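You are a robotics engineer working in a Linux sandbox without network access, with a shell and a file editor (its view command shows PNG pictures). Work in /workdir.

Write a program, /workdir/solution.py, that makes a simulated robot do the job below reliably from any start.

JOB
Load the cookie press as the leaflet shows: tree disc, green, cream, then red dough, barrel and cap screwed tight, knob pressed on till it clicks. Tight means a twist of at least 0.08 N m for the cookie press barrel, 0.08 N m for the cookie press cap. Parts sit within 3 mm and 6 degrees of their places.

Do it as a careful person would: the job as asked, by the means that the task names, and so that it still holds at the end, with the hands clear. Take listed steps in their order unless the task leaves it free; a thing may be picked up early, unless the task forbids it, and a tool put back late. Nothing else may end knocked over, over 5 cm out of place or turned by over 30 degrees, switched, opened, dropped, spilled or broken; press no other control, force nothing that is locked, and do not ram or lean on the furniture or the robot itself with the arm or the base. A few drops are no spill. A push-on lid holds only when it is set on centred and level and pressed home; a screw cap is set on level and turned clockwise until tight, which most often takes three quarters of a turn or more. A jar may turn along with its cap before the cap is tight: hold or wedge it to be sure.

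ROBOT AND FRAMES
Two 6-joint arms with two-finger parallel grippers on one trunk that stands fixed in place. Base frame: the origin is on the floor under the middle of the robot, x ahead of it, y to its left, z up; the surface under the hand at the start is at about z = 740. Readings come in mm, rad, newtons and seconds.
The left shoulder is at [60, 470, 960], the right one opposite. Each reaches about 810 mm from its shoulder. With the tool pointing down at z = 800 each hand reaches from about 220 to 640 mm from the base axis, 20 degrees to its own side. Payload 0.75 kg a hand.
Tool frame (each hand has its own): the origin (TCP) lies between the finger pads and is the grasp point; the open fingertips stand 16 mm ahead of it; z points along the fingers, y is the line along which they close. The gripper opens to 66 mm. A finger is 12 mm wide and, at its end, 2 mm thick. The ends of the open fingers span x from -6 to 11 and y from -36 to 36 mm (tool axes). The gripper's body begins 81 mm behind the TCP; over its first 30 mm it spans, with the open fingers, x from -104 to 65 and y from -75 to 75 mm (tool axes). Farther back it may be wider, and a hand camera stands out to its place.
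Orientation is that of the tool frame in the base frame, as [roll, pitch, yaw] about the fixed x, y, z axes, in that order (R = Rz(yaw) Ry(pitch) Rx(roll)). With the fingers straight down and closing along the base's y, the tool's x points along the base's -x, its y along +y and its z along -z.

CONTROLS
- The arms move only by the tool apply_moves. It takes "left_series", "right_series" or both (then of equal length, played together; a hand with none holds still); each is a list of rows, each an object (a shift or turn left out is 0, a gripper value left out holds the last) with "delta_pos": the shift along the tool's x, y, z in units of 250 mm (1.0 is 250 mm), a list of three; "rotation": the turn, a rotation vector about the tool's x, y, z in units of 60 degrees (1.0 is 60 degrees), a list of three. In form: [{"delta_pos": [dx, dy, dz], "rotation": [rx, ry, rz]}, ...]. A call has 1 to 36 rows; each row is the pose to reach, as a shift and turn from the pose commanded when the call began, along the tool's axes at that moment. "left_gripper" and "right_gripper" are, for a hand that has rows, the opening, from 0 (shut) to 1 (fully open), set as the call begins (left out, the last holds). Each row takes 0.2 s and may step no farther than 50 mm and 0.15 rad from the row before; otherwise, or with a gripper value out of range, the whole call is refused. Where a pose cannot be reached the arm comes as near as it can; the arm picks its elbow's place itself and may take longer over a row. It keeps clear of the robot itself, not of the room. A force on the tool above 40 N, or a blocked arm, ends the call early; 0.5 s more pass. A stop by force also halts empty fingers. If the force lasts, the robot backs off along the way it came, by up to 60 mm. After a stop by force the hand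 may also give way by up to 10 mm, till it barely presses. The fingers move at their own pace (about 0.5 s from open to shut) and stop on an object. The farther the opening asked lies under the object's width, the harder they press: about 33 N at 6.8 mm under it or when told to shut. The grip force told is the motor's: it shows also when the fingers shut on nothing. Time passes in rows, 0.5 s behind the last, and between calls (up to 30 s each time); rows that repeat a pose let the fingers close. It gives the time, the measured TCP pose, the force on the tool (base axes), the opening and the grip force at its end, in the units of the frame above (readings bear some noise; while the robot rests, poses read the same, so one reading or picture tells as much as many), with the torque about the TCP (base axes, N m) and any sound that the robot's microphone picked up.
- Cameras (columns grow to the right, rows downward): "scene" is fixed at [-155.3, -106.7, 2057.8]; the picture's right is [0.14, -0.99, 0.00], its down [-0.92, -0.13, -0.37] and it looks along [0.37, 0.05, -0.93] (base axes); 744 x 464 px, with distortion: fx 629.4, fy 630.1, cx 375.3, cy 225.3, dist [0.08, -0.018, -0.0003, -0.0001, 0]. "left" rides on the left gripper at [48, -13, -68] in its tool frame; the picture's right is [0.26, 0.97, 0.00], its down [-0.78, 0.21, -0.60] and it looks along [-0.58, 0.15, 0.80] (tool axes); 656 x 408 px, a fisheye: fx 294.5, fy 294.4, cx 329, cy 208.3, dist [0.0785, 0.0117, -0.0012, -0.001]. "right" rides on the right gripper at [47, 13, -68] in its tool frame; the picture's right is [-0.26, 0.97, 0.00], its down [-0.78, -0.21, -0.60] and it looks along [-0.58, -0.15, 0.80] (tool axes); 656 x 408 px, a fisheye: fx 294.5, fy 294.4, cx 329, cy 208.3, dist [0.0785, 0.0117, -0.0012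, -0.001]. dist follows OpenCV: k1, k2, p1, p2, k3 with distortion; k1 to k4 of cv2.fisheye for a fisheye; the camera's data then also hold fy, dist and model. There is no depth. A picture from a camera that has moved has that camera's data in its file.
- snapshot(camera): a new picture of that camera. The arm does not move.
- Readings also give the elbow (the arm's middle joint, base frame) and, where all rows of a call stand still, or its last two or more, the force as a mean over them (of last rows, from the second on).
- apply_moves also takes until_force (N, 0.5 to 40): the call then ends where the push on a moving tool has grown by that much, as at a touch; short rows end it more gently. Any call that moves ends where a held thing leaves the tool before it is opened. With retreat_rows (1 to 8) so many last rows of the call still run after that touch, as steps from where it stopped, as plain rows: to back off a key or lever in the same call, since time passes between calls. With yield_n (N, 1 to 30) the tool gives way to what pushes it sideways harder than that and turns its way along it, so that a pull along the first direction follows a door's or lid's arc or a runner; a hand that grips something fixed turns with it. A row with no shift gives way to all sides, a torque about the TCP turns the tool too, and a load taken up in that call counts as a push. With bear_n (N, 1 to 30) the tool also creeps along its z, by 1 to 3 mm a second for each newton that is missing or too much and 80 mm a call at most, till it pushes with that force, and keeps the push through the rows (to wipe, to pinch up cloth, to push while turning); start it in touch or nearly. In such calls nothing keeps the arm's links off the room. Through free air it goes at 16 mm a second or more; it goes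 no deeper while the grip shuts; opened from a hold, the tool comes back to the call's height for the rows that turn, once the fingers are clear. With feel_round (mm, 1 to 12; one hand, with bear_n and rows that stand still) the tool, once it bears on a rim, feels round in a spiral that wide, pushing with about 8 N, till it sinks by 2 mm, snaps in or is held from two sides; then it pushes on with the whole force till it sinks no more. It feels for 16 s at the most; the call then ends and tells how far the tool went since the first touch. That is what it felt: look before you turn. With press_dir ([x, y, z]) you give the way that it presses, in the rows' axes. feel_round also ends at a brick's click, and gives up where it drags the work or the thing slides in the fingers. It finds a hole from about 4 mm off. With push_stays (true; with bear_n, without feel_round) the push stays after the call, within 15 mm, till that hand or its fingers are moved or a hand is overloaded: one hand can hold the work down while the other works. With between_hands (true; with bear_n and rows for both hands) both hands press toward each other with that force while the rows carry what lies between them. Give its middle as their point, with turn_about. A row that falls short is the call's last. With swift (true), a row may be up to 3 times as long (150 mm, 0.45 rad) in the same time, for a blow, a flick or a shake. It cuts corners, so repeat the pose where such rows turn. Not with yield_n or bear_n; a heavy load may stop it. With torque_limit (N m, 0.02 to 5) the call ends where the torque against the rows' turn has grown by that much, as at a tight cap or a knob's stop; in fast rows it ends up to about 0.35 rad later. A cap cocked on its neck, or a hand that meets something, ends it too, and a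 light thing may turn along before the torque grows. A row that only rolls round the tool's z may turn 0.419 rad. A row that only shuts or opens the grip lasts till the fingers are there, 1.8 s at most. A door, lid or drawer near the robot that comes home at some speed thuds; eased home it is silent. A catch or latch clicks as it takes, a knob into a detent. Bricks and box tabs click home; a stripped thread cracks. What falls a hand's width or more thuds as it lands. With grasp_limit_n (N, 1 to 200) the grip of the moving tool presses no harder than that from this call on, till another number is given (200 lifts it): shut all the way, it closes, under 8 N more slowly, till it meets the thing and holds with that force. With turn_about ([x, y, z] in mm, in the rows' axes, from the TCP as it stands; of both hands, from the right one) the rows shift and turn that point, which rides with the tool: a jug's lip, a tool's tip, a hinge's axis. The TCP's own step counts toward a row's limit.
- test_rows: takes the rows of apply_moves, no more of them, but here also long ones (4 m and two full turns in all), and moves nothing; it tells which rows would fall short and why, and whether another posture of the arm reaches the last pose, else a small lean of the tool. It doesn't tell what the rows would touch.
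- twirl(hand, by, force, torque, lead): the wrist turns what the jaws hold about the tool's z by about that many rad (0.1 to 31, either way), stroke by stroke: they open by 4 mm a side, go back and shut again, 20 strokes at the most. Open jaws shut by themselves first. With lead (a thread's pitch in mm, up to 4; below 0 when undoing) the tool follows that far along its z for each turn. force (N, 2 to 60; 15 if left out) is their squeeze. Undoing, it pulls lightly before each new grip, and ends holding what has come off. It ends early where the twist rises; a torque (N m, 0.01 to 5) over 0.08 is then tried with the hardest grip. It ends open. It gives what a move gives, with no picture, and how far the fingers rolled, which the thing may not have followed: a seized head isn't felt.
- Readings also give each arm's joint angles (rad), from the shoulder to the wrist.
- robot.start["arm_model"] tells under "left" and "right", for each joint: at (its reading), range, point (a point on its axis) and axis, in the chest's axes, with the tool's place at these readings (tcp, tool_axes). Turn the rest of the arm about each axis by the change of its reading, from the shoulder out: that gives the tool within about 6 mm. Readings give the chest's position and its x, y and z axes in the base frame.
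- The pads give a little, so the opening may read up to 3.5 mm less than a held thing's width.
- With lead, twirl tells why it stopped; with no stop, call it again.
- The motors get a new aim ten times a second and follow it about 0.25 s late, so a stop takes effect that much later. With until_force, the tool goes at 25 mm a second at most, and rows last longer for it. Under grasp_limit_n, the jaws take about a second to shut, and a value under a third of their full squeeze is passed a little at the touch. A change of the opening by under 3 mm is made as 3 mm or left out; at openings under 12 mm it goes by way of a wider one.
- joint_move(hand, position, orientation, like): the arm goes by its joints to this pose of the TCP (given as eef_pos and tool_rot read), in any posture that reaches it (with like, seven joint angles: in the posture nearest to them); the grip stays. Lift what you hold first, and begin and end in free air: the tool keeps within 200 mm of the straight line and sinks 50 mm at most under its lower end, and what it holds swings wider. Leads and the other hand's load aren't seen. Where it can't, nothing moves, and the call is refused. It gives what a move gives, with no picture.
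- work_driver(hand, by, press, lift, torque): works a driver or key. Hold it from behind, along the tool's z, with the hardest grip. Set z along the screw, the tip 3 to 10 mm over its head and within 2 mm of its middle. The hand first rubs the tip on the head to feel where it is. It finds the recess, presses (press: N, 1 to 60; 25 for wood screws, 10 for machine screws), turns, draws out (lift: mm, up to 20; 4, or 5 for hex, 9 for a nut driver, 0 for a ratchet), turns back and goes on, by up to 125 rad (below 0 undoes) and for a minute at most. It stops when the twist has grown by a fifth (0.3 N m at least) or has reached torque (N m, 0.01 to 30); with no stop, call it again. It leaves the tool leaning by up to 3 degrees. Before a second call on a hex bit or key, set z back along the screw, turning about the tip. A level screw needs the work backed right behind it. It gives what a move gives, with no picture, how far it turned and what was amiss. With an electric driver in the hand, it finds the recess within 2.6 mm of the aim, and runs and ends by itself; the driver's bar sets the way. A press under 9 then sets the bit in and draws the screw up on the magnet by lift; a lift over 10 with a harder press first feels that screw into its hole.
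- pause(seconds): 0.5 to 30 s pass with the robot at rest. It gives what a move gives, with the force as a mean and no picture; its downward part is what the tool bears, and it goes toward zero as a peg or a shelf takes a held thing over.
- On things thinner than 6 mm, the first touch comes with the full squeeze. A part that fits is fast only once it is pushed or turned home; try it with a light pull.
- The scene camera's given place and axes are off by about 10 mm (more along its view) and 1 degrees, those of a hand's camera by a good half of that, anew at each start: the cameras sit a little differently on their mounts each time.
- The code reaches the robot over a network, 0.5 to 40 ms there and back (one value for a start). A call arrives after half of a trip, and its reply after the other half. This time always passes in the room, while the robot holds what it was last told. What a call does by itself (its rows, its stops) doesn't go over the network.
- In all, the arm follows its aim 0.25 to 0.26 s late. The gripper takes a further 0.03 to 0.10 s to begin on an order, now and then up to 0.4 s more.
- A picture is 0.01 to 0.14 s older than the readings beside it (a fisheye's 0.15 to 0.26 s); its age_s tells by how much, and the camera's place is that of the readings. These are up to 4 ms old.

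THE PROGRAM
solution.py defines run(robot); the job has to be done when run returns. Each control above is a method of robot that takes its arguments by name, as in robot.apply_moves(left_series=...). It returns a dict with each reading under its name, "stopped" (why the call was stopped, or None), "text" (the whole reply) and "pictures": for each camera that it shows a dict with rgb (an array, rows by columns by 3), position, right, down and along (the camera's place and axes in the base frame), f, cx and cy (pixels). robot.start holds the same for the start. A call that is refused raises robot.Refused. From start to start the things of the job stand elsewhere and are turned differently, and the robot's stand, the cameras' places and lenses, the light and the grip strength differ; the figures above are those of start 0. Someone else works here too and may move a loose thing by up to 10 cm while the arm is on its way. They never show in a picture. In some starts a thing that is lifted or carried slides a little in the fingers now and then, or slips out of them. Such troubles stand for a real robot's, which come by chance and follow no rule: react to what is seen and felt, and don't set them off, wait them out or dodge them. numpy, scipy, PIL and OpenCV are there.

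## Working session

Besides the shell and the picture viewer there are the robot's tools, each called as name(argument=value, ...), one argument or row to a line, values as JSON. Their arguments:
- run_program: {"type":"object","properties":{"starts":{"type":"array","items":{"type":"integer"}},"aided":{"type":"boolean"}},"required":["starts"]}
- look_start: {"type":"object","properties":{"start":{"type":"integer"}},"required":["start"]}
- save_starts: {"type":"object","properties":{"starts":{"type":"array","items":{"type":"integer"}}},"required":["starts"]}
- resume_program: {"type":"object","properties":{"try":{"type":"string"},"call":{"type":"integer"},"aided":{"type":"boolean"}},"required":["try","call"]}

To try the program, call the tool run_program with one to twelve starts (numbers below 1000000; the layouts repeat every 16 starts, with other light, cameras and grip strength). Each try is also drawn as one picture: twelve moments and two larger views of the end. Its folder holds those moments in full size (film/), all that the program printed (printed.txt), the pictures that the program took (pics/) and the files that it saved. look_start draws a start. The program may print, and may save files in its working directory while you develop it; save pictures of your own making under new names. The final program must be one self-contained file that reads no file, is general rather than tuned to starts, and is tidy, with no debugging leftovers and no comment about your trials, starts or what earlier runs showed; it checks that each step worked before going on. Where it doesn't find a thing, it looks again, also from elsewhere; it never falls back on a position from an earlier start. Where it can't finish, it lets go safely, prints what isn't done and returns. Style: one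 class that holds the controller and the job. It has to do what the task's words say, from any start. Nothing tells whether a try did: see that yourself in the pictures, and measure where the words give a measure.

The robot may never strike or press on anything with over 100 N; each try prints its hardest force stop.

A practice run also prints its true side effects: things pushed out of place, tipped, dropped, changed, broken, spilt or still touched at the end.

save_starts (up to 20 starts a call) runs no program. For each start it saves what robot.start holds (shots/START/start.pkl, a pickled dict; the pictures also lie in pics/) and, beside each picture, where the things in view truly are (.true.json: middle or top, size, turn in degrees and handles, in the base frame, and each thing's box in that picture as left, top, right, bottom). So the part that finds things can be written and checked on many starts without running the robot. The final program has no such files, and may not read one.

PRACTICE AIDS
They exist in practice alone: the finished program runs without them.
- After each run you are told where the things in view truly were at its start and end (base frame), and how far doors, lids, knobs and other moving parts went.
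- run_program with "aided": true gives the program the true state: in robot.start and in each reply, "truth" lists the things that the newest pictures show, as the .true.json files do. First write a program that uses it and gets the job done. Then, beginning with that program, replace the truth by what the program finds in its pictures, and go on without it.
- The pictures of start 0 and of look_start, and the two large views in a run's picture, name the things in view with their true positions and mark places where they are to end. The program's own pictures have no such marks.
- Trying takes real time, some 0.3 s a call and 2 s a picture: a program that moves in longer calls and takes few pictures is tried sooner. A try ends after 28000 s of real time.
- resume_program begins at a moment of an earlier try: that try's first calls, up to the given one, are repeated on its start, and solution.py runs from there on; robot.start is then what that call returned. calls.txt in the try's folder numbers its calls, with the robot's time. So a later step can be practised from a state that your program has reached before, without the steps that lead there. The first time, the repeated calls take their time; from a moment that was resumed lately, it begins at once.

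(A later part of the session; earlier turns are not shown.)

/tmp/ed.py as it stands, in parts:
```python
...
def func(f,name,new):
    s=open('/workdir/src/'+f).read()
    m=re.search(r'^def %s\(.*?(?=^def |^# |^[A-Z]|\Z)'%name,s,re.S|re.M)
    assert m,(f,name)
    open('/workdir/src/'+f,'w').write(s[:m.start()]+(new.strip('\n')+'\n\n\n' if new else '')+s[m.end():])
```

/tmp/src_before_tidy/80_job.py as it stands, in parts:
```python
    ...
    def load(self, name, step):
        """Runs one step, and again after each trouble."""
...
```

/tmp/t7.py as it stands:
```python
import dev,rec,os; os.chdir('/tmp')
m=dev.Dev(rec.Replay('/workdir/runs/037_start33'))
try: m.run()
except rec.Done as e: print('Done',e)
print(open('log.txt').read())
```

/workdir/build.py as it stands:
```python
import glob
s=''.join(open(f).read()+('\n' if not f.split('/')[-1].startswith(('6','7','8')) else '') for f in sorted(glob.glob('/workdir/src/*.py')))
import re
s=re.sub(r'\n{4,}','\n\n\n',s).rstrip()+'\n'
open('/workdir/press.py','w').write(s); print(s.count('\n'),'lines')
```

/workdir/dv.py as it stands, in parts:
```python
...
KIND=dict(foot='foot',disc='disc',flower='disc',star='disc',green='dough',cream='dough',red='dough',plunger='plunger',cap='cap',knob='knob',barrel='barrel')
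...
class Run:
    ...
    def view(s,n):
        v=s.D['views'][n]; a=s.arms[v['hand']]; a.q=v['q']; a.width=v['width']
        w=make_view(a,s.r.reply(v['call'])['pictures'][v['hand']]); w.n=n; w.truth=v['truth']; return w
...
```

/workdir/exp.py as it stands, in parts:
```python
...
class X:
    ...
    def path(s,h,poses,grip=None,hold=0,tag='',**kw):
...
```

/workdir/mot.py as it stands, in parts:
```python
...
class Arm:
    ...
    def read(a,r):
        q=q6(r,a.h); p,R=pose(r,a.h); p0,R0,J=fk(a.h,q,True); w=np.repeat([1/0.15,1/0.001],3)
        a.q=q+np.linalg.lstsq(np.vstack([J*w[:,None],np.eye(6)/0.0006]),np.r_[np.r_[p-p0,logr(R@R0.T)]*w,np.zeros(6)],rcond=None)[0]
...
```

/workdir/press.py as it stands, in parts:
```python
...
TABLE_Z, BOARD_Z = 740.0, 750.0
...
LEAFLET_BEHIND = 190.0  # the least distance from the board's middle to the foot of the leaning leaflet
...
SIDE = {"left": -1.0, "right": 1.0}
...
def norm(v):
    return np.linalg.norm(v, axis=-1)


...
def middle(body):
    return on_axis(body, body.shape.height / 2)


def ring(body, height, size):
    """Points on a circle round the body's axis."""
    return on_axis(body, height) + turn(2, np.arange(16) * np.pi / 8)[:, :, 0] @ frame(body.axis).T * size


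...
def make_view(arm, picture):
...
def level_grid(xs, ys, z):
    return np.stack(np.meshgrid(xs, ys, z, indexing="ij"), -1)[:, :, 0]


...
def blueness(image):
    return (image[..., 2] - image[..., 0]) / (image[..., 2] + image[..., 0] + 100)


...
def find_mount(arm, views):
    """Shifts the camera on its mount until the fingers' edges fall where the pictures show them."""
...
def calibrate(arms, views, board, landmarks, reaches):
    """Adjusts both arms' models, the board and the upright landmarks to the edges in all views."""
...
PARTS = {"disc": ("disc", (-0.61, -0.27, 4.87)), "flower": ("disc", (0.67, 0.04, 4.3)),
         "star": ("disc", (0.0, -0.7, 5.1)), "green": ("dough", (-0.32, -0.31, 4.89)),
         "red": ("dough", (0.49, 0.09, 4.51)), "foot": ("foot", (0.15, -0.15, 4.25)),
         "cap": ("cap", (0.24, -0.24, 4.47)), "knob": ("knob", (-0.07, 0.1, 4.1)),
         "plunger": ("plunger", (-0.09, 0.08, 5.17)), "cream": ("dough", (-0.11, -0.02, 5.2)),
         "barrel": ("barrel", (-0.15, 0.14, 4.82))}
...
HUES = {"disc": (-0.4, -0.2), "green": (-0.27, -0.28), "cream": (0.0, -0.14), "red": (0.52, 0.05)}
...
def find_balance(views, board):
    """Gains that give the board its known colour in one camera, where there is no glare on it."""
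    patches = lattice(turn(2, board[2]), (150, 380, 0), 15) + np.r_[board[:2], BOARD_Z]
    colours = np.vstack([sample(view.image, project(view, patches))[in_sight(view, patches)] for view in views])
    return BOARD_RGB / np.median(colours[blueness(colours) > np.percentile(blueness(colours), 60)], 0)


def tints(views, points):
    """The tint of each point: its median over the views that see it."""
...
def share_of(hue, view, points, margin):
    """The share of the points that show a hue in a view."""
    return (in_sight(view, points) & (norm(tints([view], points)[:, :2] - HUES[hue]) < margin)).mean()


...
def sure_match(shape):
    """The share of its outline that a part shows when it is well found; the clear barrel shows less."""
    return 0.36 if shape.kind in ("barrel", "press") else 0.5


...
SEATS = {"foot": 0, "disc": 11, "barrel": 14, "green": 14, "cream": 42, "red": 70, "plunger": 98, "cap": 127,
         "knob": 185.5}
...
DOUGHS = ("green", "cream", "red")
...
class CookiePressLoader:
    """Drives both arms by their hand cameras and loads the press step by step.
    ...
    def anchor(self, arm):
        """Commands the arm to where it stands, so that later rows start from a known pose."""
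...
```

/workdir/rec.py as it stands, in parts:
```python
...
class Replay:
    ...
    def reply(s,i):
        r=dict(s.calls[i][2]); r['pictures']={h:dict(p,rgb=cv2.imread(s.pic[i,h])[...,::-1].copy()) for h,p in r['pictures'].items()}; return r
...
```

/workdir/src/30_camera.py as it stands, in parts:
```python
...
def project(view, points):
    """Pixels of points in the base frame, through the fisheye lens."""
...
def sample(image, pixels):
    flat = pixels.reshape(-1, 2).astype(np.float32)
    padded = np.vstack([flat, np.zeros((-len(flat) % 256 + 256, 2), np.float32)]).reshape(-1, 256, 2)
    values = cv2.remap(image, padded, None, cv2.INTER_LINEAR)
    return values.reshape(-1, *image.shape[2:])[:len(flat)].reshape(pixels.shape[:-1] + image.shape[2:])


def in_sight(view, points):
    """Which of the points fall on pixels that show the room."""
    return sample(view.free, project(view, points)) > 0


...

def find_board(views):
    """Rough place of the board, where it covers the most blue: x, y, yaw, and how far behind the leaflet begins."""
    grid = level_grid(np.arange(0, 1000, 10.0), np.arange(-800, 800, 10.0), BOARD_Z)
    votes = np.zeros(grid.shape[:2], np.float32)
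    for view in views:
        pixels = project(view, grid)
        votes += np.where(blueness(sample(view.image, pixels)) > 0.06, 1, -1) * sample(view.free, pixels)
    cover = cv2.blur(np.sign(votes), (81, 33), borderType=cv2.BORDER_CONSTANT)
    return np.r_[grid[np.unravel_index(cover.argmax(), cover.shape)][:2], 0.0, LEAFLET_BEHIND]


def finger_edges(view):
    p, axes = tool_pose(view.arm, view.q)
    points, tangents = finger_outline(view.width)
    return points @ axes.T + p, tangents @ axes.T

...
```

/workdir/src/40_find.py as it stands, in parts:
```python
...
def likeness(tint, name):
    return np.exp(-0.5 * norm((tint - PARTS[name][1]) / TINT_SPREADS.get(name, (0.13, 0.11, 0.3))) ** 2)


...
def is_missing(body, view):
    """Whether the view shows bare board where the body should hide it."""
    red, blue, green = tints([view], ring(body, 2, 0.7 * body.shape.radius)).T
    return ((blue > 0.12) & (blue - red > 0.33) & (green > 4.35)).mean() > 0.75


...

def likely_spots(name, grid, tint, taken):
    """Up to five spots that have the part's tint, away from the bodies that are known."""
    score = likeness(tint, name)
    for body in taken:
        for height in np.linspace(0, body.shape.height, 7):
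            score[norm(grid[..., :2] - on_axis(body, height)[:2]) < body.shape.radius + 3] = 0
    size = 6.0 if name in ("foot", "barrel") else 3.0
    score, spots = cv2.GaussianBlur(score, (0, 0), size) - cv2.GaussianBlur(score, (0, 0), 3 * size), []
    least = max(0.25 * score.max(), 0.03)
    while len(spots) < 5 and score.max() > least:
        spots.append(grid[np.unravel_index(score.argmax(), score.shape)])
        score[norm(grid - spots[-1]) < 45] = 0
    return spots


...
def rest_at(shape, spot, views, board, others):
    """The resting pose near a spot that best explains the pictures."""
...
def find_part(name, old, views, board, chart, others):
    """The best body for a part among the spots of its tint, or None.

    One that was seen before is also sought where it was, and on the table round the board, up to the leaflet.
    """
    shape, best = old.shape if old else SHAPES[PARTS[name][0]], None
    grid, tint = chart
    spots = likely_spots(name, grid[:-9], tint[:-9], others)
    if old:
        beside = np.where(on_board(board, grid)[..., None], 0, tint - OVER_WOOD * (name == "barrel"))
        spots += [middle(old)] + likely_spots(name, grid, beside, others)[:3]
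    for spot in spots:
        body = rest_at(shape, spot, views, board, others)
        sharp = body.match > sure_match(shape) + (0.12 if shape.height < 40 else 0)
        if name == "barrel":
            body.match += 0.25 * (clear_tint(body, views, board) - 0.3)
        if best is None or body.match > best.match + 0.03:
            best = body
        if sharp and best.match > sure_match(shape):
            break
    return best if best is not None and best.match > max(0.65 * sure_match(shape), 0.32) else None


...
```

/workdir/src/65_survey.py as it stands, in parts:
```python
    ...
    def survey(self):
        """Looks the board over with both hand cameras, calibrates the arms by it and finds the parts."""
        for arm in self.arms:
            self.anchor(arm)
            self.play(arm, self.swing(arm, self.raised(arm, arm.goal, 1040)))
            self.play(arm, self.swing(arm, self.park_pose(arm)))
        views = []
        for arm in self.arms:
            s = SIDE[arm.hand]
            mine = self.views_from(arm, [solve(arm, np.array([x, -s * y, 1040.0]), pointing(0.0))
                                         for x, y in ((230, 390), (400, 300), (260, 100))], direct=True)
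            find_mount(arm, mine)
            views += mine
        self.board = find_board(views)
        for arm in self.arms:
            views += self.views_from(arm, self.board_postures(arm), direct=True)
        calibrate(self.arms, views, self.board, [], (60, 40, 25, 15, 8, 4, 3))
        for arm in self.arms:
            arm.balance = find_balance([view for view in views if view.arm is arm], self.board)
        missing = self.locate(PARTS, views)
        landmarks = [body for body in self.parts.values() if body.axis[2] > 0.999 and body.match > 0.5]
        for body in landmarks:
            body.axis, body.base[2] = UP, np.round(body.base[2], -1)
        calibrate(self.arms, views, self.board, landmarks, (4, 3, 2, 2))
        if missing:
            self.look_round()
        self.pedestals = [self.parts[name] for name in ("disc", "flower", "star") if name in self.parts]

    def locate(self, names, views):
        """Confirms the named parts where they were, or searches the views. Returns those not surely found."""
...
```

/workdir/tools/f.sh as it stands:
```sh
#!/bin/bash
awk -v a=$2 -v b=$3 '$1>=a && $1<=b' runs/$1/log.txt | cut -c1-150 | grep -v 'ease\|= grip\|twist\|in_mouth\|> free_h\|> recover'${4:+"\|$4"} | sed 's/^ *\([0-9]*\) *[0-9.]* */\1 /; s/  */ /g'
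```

```bash
cd /workdir; cat > /tmp/t38.py <<'E'
from dv import *
D={**pickle.load(open('/tmp/t37_0.pkl','rb')),**pickle.load(open('/tmp/t37_1.pkl','rb'))}
grid = level_grid(np.arange(0, 1000, 10.0), np.arange(-800, 800, 10.0), BOARD_Z)
def old(C,F):
    votes=(np.where(blueness(C)>0.06,1,-1)*F).sum(0).astype('f4')
    return cv2.blur(np.sign(votes),(81,33),borderType=cv2.BORDER_CONSTANT)
def new(C,F):
    total=(blueness(C)*F).sum(0); seen=F.sum(0)
    blue=(total/np.maximum(seen,1)).astype('f4'); w=(seen>0).astype('f4')
    box=lambda m,s: cv2.boxFilter(m,-1,s,normalize=False,borderType=cv2.BORDER_CONSTANT)
    a,n=box(blue,(81,33)),box(w,(81,33)); A,N=box(blue,(91,43))-a,box(w,(91,43))-n
    return (a/(n+1)-A/(N+1))*n*N
def new2(C,F):
    C=C.copy()
    total=(blueness(C)*F).sum(0); seen=F.sum(0)
    blue=(total/np.maximum(seen,1)).astype('f4'); w=(seen>0).astype('f4')
    box=lambda m,s: cv2.boxFilter(m,-1,s,normalize=False,borderType=cv2.BORDER_CONSTANT)
    a,n=box(blue,(81,33)),box(w,(81,33)); A,N=box(blue,(91,43))-a,box(w,(91,43))-n
    return a/(n+200)-A/(N+100)
def new3(C,F):
    b=blueness(C); thr=np.mean(np.percentile(b[F],[15,95]))
    votes=(np.where(b>thr,1,-1)*F).sum(0).astype('f4')
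    return cv2.blur(np.sign(votes),(81,33),borderType=cv2.BORDER_CONSTANT)
for gain in ([1,1,1],[1.15,1,.85],[.85,1,1.15],[.5,.5,.5],[1.4,1.4,1.4]):
  for f in (old,new,new2,new3):
    E=[];marg=[]
    for d,(C,F,t) in D.items():
        if t is None: continue
        s=f(np.clip(C.astype('f4')*gain,0,255).astype('f4'),F); p=grid[np.unravel_index(s.argmax(),s.shape)]
        E.append(p[:2]-t[:2]); far=norm(grid[...,:2]-t[:2])>150; marg.append(s[far].max()/s.max())
    E=np.array(E); e=norm(E)
    print(gain,f.__name__,len(e),'med %.0f p90 %.0f max %.0f'%(np.median(e),np.percentile(e,90),e.max()),'bad',(e>80).sum(),'rival %.2f'%np.max(marg),np.median(E,0))
E
./py /tmp/t38.py
```

```text
[1, 1, 1] old 77 med 20 p90 30 max 551 bad 1 rival 1.00 [-5. -4.]
[1, 1, 1] new 77 med 18 p90 30 max 35 bad 0 rival 0.79 [-3. -4.]
[1, 1, 1] new2 77 med 20 p90 31 max 34 bad 0 rival 0.78 [-3. -4.]
[1, 1, 1] new3 77 med 19 p90 31 max 37 bad 0 rival 0.70 [-5. -4.]
[1.15, 1, 0.85] old 77 med 444 p90 541 max 568 bad 76 rival 2.78 [-409.  -31.]
[1.15, 1, 0.85] new 77 med 18 p90 30 max 35 bad 0 rival 0.78 [-2. -4.]
[1.15, 1, 0.85] new2 77 med 18 p90 31 max 34 bad 0 rival 0.98 [-3. -4.]
[1.15, 1, 0.85] new3 77 med 19 p90 31 max 37 bad 0 rival 0.71 [-5. -4.]
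[0.85, 1, 1.15] old 77 med 18 p90 31 max 39 bad 0 rival 0.71 [-5. -4.]
[0.85, 1, 1.15] new 77 med 20 p90 31 max 35 bad 0 rival 0.80 [-5. -4.]
[0.85, 1, 1.15] new2 77 med 20 p90 31 max 34 bad 0 rival 0.80 [-5. -4.]
[0.85, 1, 1.15] new3 77 med 20 p90 30 max 35 bad 0 rival 0.69 [-5. -4.]
[0.5, 0.5, 0.5] old 77 med 20 p90 30 max 551 bad 1 rival 1.00 [-5. -5.]
[0.5, 0.5, 0.5] new 77 med 18 p90 30 max 35 bad 0 rival 0.79 [-3. -4.]
[0.5, 0.5, 0.5] new2 77 med 19 p90 30 max 34 bad 0 rival 0.78 [-3. -4.]
[0.5, 0.5, 0.5] new3 77 med 19 p90 31 max 37 bad 0 rival 0.70 [-5. -4.]
[1.4, 1.4, 1.4] old 77 med 20 p90 30 max 553 bad 2 rival 2.88 [-5. -4.]
[1.4, 1.4, 1.4] new 77 med 19 p90 32 max 276 bad 1 rival 1.00 [-5. -4.]
[1.4, 1.4, 1.4] new2 77 med 20 p90 31 max 631 bad 2 rival 1.00 [-5. -4.]
[1.4, 1.4, 1.4] new3 77 med 20 p90 31 max 162 bad 1 rival 1.00 [-5. -4.]
```

```bash
cd /workdir; cat > /tmp/e2.py <<'E'
import sys; sys.path.insert(0,'/tmp'); from ed import *
func('30_camera.py','find_board','''def find_board(views):
    """Rough place of the board, where it covers the most blue: x, y, yaw, and how far behind the leaflet begins.

    What counts as blue is taken from each camera's own pictures, since the light and the cameras have a cast.
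    """
    grid = level_grid(np.arange(0, 1000, 10.0), np.arange(-800, 800, 10.0), BOARD_Z)
    votes = np.zeros(grid.shape[:2], np.float32)
    for hand in SIDE:
        own = [view for view in views if view.arm.hand == hand]
        blue = np.array([blueness(sample(view.image, project(view, grid))) for view in own])
        seen = np.array([in_sight(view, grid) for view in own])
        votes += (np.where(blue > np.percentile(blue[seen], (15, 95)).mean(), 1, -1) * seen).sum(0)
    cover = cv2.blur(np.sign(votes), (81, 33), borderType=cv2.BORDER_CONSTANT)
    return np.r_[grid[np.unravel_index(cover.argmax(), cover.shape)][:2], 0.0, LEAFLET_BEHIND]
''')
sub('65_survey.py','''        for arm in self.arms:
            self.anchor(arm)
''','''        self.parts = {}
        for arm in self.arms:
            arm.model[:] = 0
            self.anchor(arm)
''')
E
python3 /tmp/e2.py; python3 build.py
cat >> /tmp/t38.py <<'E'
E
python3 - <<'E'
s=open('/tmp/t38.py').read()
s=s.replace("for gain in (","""def new4(C,F):
    b=blueness(C); votes=0
    for k in (slice(0,3),slice(3,6)):
        thr=np.mean(np.percentile(b[k][F[k]],[15,95]))
        votes=votes+(np.where(b[k]>thr,1,-1)*F[k]).sum(0).astype('f4')
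    return cv2.blur(np.sign(votes),(81,33),borderType=cv2.BORDER_CONSTANT)
for gain in (""").replace("(old,new,new2,new3)","(new3,new4)")
s+='''
np.set_printoptions(precision=2)
B=[]
for d,(C,F,t) in D.items():
    if t is None: continue
    k=(abs(grid[...,0]-t[0])<120)&(abs(grid[...,1]-t[1])<350)
    for s in (slice(0,3),slice(3,6)):
        c=np.median(C[s].astype('f4')[F[s]&k],0); B.append([np.log(c[0]/c[1]),np.log(c[2]/c[1]),c[1]])
        if '134' in d: print(d,B[-1])
print(np.percentile(B,[0,5,50,95,100],0))
'''
open('/tmp/t38.py','w').write(s)
E
./py /tmp/t38.py
```

```text
1886 lines
[1, 1, 1] new3 77 med 19 p90 31 max 37 bad 0 rival 0.70 [-5. -4.]
[1, 1, 1] new4 77 med 19 p90 31 max 35 bad 0 rival 0.70 [-5. -4.]
[1.15, 1, 0.85] new3 77 med 19 p90 31 max 37 bad 0 rival 0.71 [-5. -4.]
[1.15, 1, 0.85] new4 77 med 18 p90 31 max 37 bad 0 rival 0.71 [-5. -4.]
[0.85, 1, 1.15] new3 77 med 20 p90 30 max 35 bad 0 rival 0.69 [-5. -4.]
[0.85, 1, 1.15] new4 77 med 20 p90 30 max 35 bad 0 rival 0.70 [-5. -4.]
[0.5, 0.5, 0.5] new3 77 med 19 p90 31 max 37 bad 0 rival 0.70 [-5. -4.]
[0.5, 0.5, 0.5] new4 77 med 18 p90 31 max 37 bad 0 rival 0.71 [-5. -4.]
[1.4, 1.4, 1.4] new3 77 med 20 p90 31 max 162 bad 1 rival 1.00 [-5. -4.]
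[1.4, 1.4, 1.4] new4 77 med 18 p90 30 max 329 bad 1 rival 1.00 [-5. -5.]
runs/052_start134 [np.float32(-0.049671624), np.float32(0.06398767), np.float32(141.875)]
runs/052_start134 [np.float32(-0.14919387), np.float32(0.06926139), np.float32(155.125)]
[[ -0.31   0.06 110.44]
 [ -0.26   0.1  129.66]
 [ -0.2    0.15 155.38]
 [ -0.14   0.22 188.42]
 [ -0.05   0.24 204.88]]
```

```bash
cd /workdir; cat > /tmp/t39.py <<'E'
from dv import *
import re
rng=np.random.default_rng(int(sys.argv[1]))
for d in sorted(glob.glob('runs/05[12]_start*'))[int(sys.argv[1])::2]:
    if '134' in d: continue
    R=Run(d); L=open(d+'/log.txt').read(); c1=int(re.search(r'^ *(\d+) .*= locate',L,re.M).group(1))
    m=CookiePressLoader(R.r); arms={a.hand:a for a in m.arms}
    w=rng.choice([-1,1,1]); gain={h:np.exp(w*np.array([.1,0,-.09])+rng.normal(0,.025,3)+rng.uniform(-.2,.1)) for h in arms}
    V=[];T={}
    for v in R.D['views']:
        if v['call']>=c1: break
        a=arms[v['hand']]; a.q=v['q']; a.width=v['width']; pic=R.r.reply(v['call'])['pictures'][v['hand']]
        pic['rgb']=np.clip(pic['rgb']*gain[v['hand']],0,255); V.append(make_view(a,pic)); T.update(v['truth'])
        if len(V) in (3,6): find_mount(a,V[-3:])
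        if len(V)==6: m.board=find_board(V)
    calibrate(m.arms, V, m.board, [], (60, 40, 25, 15, 8, 4, 3))
    for a in m.arms: a.balance = find_balance([v for v in V if v.arm is a], m.board)
    t0=time.time(); miss=m.locate(PARTS,V); bad=[]
    off=np.median([middle(m.parts[n])-T[n]['centre'] for n in m.parts if n in T],0)
    for n in PARTS:
        b=m.parts.get(n)
        if b is None or n not in T: bad.append(n+' none'); continue
        e=norm(middle(b)-T[n]['centre']-off); tl=np.degrees(np.arccos(np.clip(b.axis[2],-1,1))); tt=T[n]['tilt']
        if e>10 or min(abs(tl-tt),abs(180-tl-tt) if b.shape.kind in('dough','barrel') else 99)>6 or b.match<sure_match(b.shape)+.03: bad.append('%s e%.0f tilt %.0f/%.0f m%.2f'%(n,e,tl,tt,b.match))
    print(d[-11:],w,len(V),'%.0fs'%(time.time()-t0),miss,bad,flush=True)
E
(./py /tmp/t39.py 0 > /tmp/o0 2>&1 & ./py /tmp/t39.py 1 > /tmp/o1 2>&1; wait); cat /tmp/o0 /tmp/o1
```

```text
51_start120 1 23 4s [] []
51_start122 1 23 26s ['cream'] ['cream e658 tilt 90/0 m0.33']
51_start124 -1 24 4s [] []
51_start126 1 24 9s [] []
51_start128 1 24 4s [] []
51_start130 1 23 5s [] []
52_start121 -1 23 30s [] []
52_start133 -1 23 4s [] []
52_start135 -1 24 30s [] []
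52_start137 1 23 12s [] []
52_start139 1 24 32s ['plunger', 'cream'] ['plunger e438 tilt 96/0 m0.39', 'cream e413 tilt 94/0 m0.38']
52_start141 1 23 11s [] []
51_start121 1 23 16s ['cream'] ['cream e272 tilt 90/0 m0.41']
51_start123 1 24 4s [] []
51_start125 1 24 7s [] []
51_start127 1 24 9s [] []
51_start129 1 23 27s [] []
51_start131 1 23 25s [] ['foot e2 tilt 0/0 m0.51']
52_start132 1 23 30s [] []
52_start136 1 23 4s [] []
52_start138 1 23 11s [] []
52_start140 1 22 4s [] []
52_start142 -1 24 7s [] []
```

```bash
cd /workdir; cat > /tmp/t40.py <<'E'
from dv import *
np.set_printoptions(precision=2,suppress=True)
D={**pickle.load(open('/tmp/t33_0.pkl','rb')),**pickle.load(open('/tmp/t33_1.pkl','rb'))}
for n in PARTS:
    A=[]
    for d,(grid,tint,board,T) in D.items():
        if n not in T: continue
        dist=norm(grid[...,:2]-T[n][:2])
        k=(dist>12)&(dist<18) if KIND[n]=='disc' else dist<(12 if n!='foot' else 30)
        A.append(np.median(tint[k],0))
    A=np.array(A); print(n,PARTS[n][1],np.percentile(A,[0,50,100],0).T.ravel())
E
./py /tmp/t40.py
```

```text
disc (-0.61, -0.27, 4.87) [-0.68 -0.62 -0.56 -0.33 -0.29 -0.21  4.81  4.87  4.93]
flower (0.67, 0.04, 4.3) [ 0.51  0.7   0.77 -0.    0.02  0.05  4.26  4.33  4.45]
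star (0.0, -0.7, 5.1) [-0.11  0.04  0.11 -0.88 -0.76 -0.43  5.02  5.1   5.14]
green (-0.32, -0.31, 4.89) [-0.33 -0.3  -0.29 -0.38 -0.33 -0.29  4.85  4.98  5.05]
red (0.49, 0.09, 4.51) [0.32 0.54 0.6  0.06 0.07 0.09 4.41 4.57 4.68]
foot (0.15, -0.15, 4.25) [ 0.04  0.08  0.15 -0.08 -0.05 -0.02  4.15  4.23  4.29]
cap (0.24, -0.24, 4.47) [ 0.19  0.3   0.35 -0.33 -0.27 -0.21  3.96  4.06  4.31]
knob (-0.07, 0.1, 4.1) [-0.09 -0.07 -0.06  0.09  0.1   0.12  4.07  4.15  4.27]
plunger (-0.09, 0.08, 5.17) [-0.14 -0.08 -0.07  0.06  0.08  0.13  4.86  5.    5.13]
cream (-0.11, -0.02, 5.2) [-0.17 -0.07 -0.01 -0.12 -0.07  0.11  5.08  5.23  5.33]
barrel (-0.15, 0.14, 4.82) [-0.19 -0.17 -0.05  0.01  0.16  0.18  4.77  4.83  4.94]
```

```bash
cd /workdir; cat > /tmp/e3.py <<'E'
import sys; sys.path.insert(0,'/tmp'); from ed import *
sub('40_find.py','''def likely_spots(name, grid, tint, taken):
    """Up to five spots that have the part's tint, away from the bodies that are known."""
    score = likeness(tint, name)
''','''def likely_spots(name, grid, tint, taken, slack=1.0):
    """Up to five spots that have the part's tint, away from the bodies that are known."""
    score = likeness(tint, name) ** (1 / slack ** 2)
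''')
sub('40_find.py','''    One that was seen before is also sought where it was, and on the table round the board, up to the leaflet.
    """''','''    One that was seen before is also sought where it was, and on the table round the board, up to the leaflet.
    The brightest parts may be overexposed, so they are sought by a looser tint in the end.
    """''')
sub('40_find.py','''    for spot in spots:
        body = rest_at(shape''','''    if name in ("cream", "plunger"):
        spots += likely_spots(name, grid[:-9], tint[:-9], others, 2.0)[:3]
    for spot in spots:
        body = rest_at(shape''')
E
python3 /tmp/e3.py; python3 build.py
(./py /tmp/t39.py 0 > /tmp/o0 2>&1 & ./py /tmp/t39.py 1 > /tmp/o1 2>&1; wait); cat /tmp/o0 /tmp/o1 | grep -v '\[\] \[\]'
```

```text
1889 lines
51_start131 1 23 31s [] ['foot e2 tilt 0/0 m0.51']
```

```bash
cd /workdir; cat > /tmp/t41.py <<'E'
from dv import *
import re
np.set_printoptions(precision=2,suppress=True)
out=[]
for d in sorted(glob.glob('runs/049_start*')+glob.glob('runs/05*_start*'))[int(sys.argv[1])::2]:
    try: R=Run(d)
    except Exception: continue
    L=open(d+'/log.txt').read()
    for m in re.finditer(r'^ *(\d+) .*= seated (green|cream|red) -> (\w+)',L,re.M):
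        c=int(m.group(1)); name=m.group(2)
        ns=[n for n,v in enumerate(R.D['views']) if v['call']<c][-3:]
        f=[f for f in R.fits if f['views']==ns and f['result'].shape.kind=='press']
        if not f: continue
        v=R.view(ns[0]); top=ring(f[-1]['result'],SEATS[name]+28,3.5)
        t=tints([v],top); raw=np.median(sample(v.image,project(v,top)),0)
        out.append((d[5:],name,m.group(3),np.median(t,0),share_of(name,v,top,.2),raw,v.arm.balance))
pickle.dump(out,open('/tmp/t41_%s.pkl'%sys.argv[1],'wb'))
E
(./py /tmp/t41.py 0 & ./py /tmp/t41.py 1; wait)
cat > /tmp/t42.py <<'E'
from dv import *
np.set_printoptions(precision=2,suppress=True)
O=pickle.load(open('/tmp/t41_0.pkl','rb'))+pickle.load(open('/tmp/t41_1.pkl','rb'))
for n in DOUGHS:
    A=[o for o in O if o[1]==n]; T=np.array([o[3] for o in A])
    print(n,HUES[n],len(A),np.percentile(T,[0,50,100],0).T.ravel())
    for o in sorted(A,key=lambda o:-norm(o[3][:2]-HUES[n]))[:4]: print('   ',o[0],o[2],o[3],'d%.2f'%norm(o[3][:2]-HUES[n]),o[4],o[5],o[6])
E
./py /tmp/t42.py
```

```text
green (-0.27, -0.28) 45 [-0.3  -0.28 -0.26 -0.33 -0.3  -0.27  4.62  4.78  4.9 ]
    050_start110 True [-0.28 -0.33  4.66] d0.05 1.0 [77.42 92.12 50.49] [0.84 0.98 1.21]
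    051_start130 True [-0.3  -0.32  4.78] d0.05 1.0 [103.59 127.51  76.04] [0.7  0.82 0.95]
    052_start136 True [-0.3  -0.31  4.71] d0.05 1.0 [112.49 138.57  81.55] [0.6  0.7  0.82]
    049_start99 True [-0.29 -0.32  4.84] d0.04 1.0 [105.43 128.08  77.57] [0.75 0.87 0.99]
cream (0.0, -0.14) 48 [-0.28 -0.02  0.01 -0.3  -0.11 -0.05  4.73  5.04  5.17]
    049_start100 False [-0.28 -0.3   4.73] d0.33 0.0 [106.56 128.93  76.99] [0.66 0.76 0.9 ]
    049_start100 False [-0.28 -0.3   4.75] d0.32 0.0 [109.03 131.83  79.11] [0.66 0.76 0.9 ]
    049_start100 False [-0.28 -0.3   4.75] d0.32 0.0 [108.95 131.29  78.39] [0.66 0.76 0.9 ]
    052_start139 True [-0.15 -0.05  5.16] d0.18 1.0 [254.88 254.19 205.46] [0.53 0.63 0.73]
red (0.52, 0.05) 45 [0.41 0.54 0.58 0.04 0.06 0.08 4.17 4.33 4.59]
    052_start139 True [0.41 0.08 4.59] d0.11 1.0 [254.65 134.3  125.62] [0.53 0.63 0.73]
    052_start135 True [0.58 0.06 4.23] d0.06 1.0 [151.64  69.62  67.82] [0.72 0.78 0.86]
    050_start119 True [0.58 0.06 4.31] d0.06 1.0 [159.23  73.44  66.58] [0.73 0.81 0.95]
    050_start110 True [0.57 0.04 4.17] d0.05 1.0 [119.16  50.3   42.93] [0.84 0.98 1.21]
```

```bash
cd /workdir; cat > /tmp/e4.py <<'E'
import sys; sys.path.insert(0,'/tmp'); from ed import *
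func('40_find.py','share_of','''def overexposed(view, points):
    """Which of the points are too bright for their hue to be told well; the red gives out first."""
    return sample(view.image, project(view, points))[..., 0] > 250


def share_of(hue, view, points, margin):
    """The share of the points that show a hue in a view."""
    margin = margin * np.where(overexposed(view, points), 1.7, 1.0)
    return (in_sight(view, points) & (norm(tints([view], points)[:, :2] - HUES[hue]) < margin)).mean()
''')
func('40_find.py','is_missing','''def is_missing(body, view):
    """Whether the view shows bare board where the body should hide it."""
    points = ring(body, 2, 0.7 * body.shape.radius)
    red, blue, green = tints([view], points).T
    return ((blue > 0.12) & (blue - red > 0.33) & (green > 4.35) & ~overexposed(view, points)).mean() > 0.75
''')
E
python3 /tmp/e4.py; python3 build.py; ./py /tmp/t7.py; tools/f.sh 052_start138 400 560 | cut -c1-170 | head -90
```

```text
1896 lines
Done (55, 'apply_moves')
   0    0.0  > survey 

401 = sink left 770.79 0.00 -> 5.26 
402 = sink left 788.79 0.00 -> -6.56 
412 = sink left 770.79 0.00 -> 5.69 
413 = sink left 788.79 0.00 -> -6.60 
423 = sink left 770.79 0.00 -> 5.45 
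424 = sink left 788.79 0.00 -> -8.86 
426 = sink left 770.79 0.00 -> 5.55 
427 = sink left 788.79 0.00 -> -7.98 
436 = sink left 770.79 0.00 -> 5.52 
437 = sink left 788.79 0.00 -> -8.46 
437 ! enter left [387.5 167.3 776.8] . RuntimeError("the barrel doesn't go in")
437 ! fit_barrel barrel RuntimeError("the barrel doesn't go in")
438 = plan barrel -> hop(left g0 lean0 -> [500.1 433.6 750. ] t0.0) 
438 > put left hop(left g0 lean0 -> [500.1 433.6 750. ] t0.0)
441 TRUTH foot [381. 172. 764.] -> [489. 434. 765.] tilt 2 (v93)
441 TRUTH disc [381. 172. 762.] -> [489. 434. 763.] tilt 2 (v93)
441 truth in hand [-0.8 -1.9 66.6] tilt 2 w 44.2
441 = gauge left [v93] [ 7.9 -0.8 131.3] lean3.3 mid [ 4.3 -0.5 68.9] m0.48
445 > look_round 
447 TRUTH barrel [492. 434. 834.] -> [489. 434. 833.] tilt 0 (v94)
483 = locate [flower,star,green,red] [v94,v95,v96,v97] -> [] 
483 > inspect left 139.00
490 = refit foot [v111,v112,v113] 14.00 -> [499.3 429. 749.7] t0.1 m0.68 
490 = at_seat barrel -> [497.1 428.1 767.6] t0.2 m0.47 rise 3.9
490 = seated barrel -> True 
490 > fit_barrel barrel
490 > take_hold left barrel
490 > inspect left 139.00
496 = refit foot [v114,v115,v116] 14.00 -> [499.4 428.9 749.4] t0.5 m0.55 
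496 = at_seat barrel -> [497.3 427.9 758.9] t0.7 m0.56 rise -4.5
496 = seated barrel -> True 
496 = at_seat barrel -> [497.3 427.9 758.9] t0.7 m0.56 rise -4.5
501 > screw_down left
502 = bear left 12 z 758.1 F [-2.6, -0.4, 18.5]
513 = bear left 12 z 754.6 F [0.8, -2.1, 20.2]
527 = bear left 12 z 750.1 F [2.7, -2.5, 18.9]
541 = bear left 12 z 746.2 F [2.7, -1.1, 22.6]
544 = screw_down -> True 
544 > foot_follows left
546 TRUTH foot [489. 434. 764.] -> [486. 445. 804.] tilt 1 (v117)
546 TRUTH disc [490. 434. 762.] -> [487. 445. 803.] tilt 1 (v117)
546 truth in hand [-1.1 -3.9 33.8] tilt 1 w 44.4
548 TRUTH foot [486. 445. 804.] -> [502. 462. 806.] tilt 0 (v118)
548 TRUTH disc [487. 445. 803.] -> [503. 462. 805.] tilt 0 (v118)
548 truth in hand [-1.3 -4. 34.1] tilt 0 w 44.4
552 = foot_follows -> True 
555 > fit_dough green
555 > move_press 
555 = plan green True -> hop(right g16 lean-20 -> [416.5 -47.6 750. ] t0.0) 
555 > pick green hop(right g16 lean-20 -> [416.5 -47.6 750. ] t0.0)
558 TRUTH foot [502. 462. 806.] -> [486. 445. 764.] tilt 0 (v119)
558 TRUTH disc [503. 462. 805.] -> [487. 445. 762.] tilt 0 (v119)
558 TRUTH barrel [502. 462. 869.] -> [486. 445. 827.] tilt 0 (v119)
558 = refit green [v119] -> [ 397.7 -258. 749.1] t0.0 m0.64 
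560 = refit green [v120] 4.00 -> [ 397.7 -258.3 749.7] t0.0 m0.79 
```

```bash
cd /workdir; tools/f.sh 052_start138 325 400 | cut -c1-170 | head -60; grep -h "= sink left" runs/05[012]_start*/log.txt | awk '{print $NF}' | awk '$1>-2' | sort -n | uniq -c | awk '{printf "%s ",$2} END{print ""}'
```

```text
329 = refit foot [v86,v87,v88] 14.00 -> [387.6 167.4 748.8] t0.1 m0.64 
329 = plan barrel False -> hop(left g0 lean0 -> None) 
329 > pick barrel hop(left g0 lean0 -> None)
331 = refit barrel [v89] -> [500.8 430.3 750.1] t0.2 m0.62 
333 = refit barrel [v90] 4.00 -> [501.3 430.7 750.7] t0.2 m0.58 
338 > present left [387.5 167.3 776.8]
340 truth in hand [ 0.4 2.8 58.5] tilt 1 w 44.6
342 truth in hand [ 0.5 1.8 57.7] tilt 1 w 44.6
342 = gauge left [v91,v92] [ 1.8 0.2 123.2] lean-0.2 mid [ 2. -0. 60.7] m0.56
342 = refit foot [v92] 10.00 -> [386.8 167.5 748.5] t0.1 m0.69 
342 = present -> . 
342 > enter left [387.5 167.3 776.8] .
359 = sink left 770.79 0.00 -> 5.58 
360 = sink left 788.79 0.00 -> -9.70 
371 = sink left 770.79 0.00 -> 5.47 
372 = sink left 788.79 0.00 -> -7.99 
375 = sink left 770.79 0.00 -> 5.51 
376 = sink left 788.79 0.00 -> -8.05 
384 = sink left 770.79 0.00 -> 5.63 
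385 = sink left 788.79 0.00 -> -7.29 
393 = sink left 770.79 0.00 -> 5.61 
394 = sink left 788.79 0.00 -> -7.38 
-0.91 -0.46 -0.41 -0.40 -0.22 -0.12 -0.08 -0.03 0.08 0.18 0.19 0.25 0.28 0.31 0.61 0.67 0.78 0.81 0.82 0.96 0.97 1.05 1.22 1.26 1.29 1.30 1.47 1.68 1.74 1.82 1.91 2.04 2.12 2.14 2.21 2.32 2.33 2.45 2.49 2.62 2.70 2.71 3.15 3.20 3.22 3.35 3.36 3.40 3.42 3.43 3.44 3.49 3.50 3.75 3.93 4.15 4.16 4.29 4.36 4.39 4.42 4.43 4.58 4.60 4.65 4.72 4.91 5.26 5.45 5.47 5.51 5.52 5.55 5.58 5.61 5.63 5.69 6.06 6.16 6.41 6.75 6.94 7.18 7.34 7.51 8.03 
```

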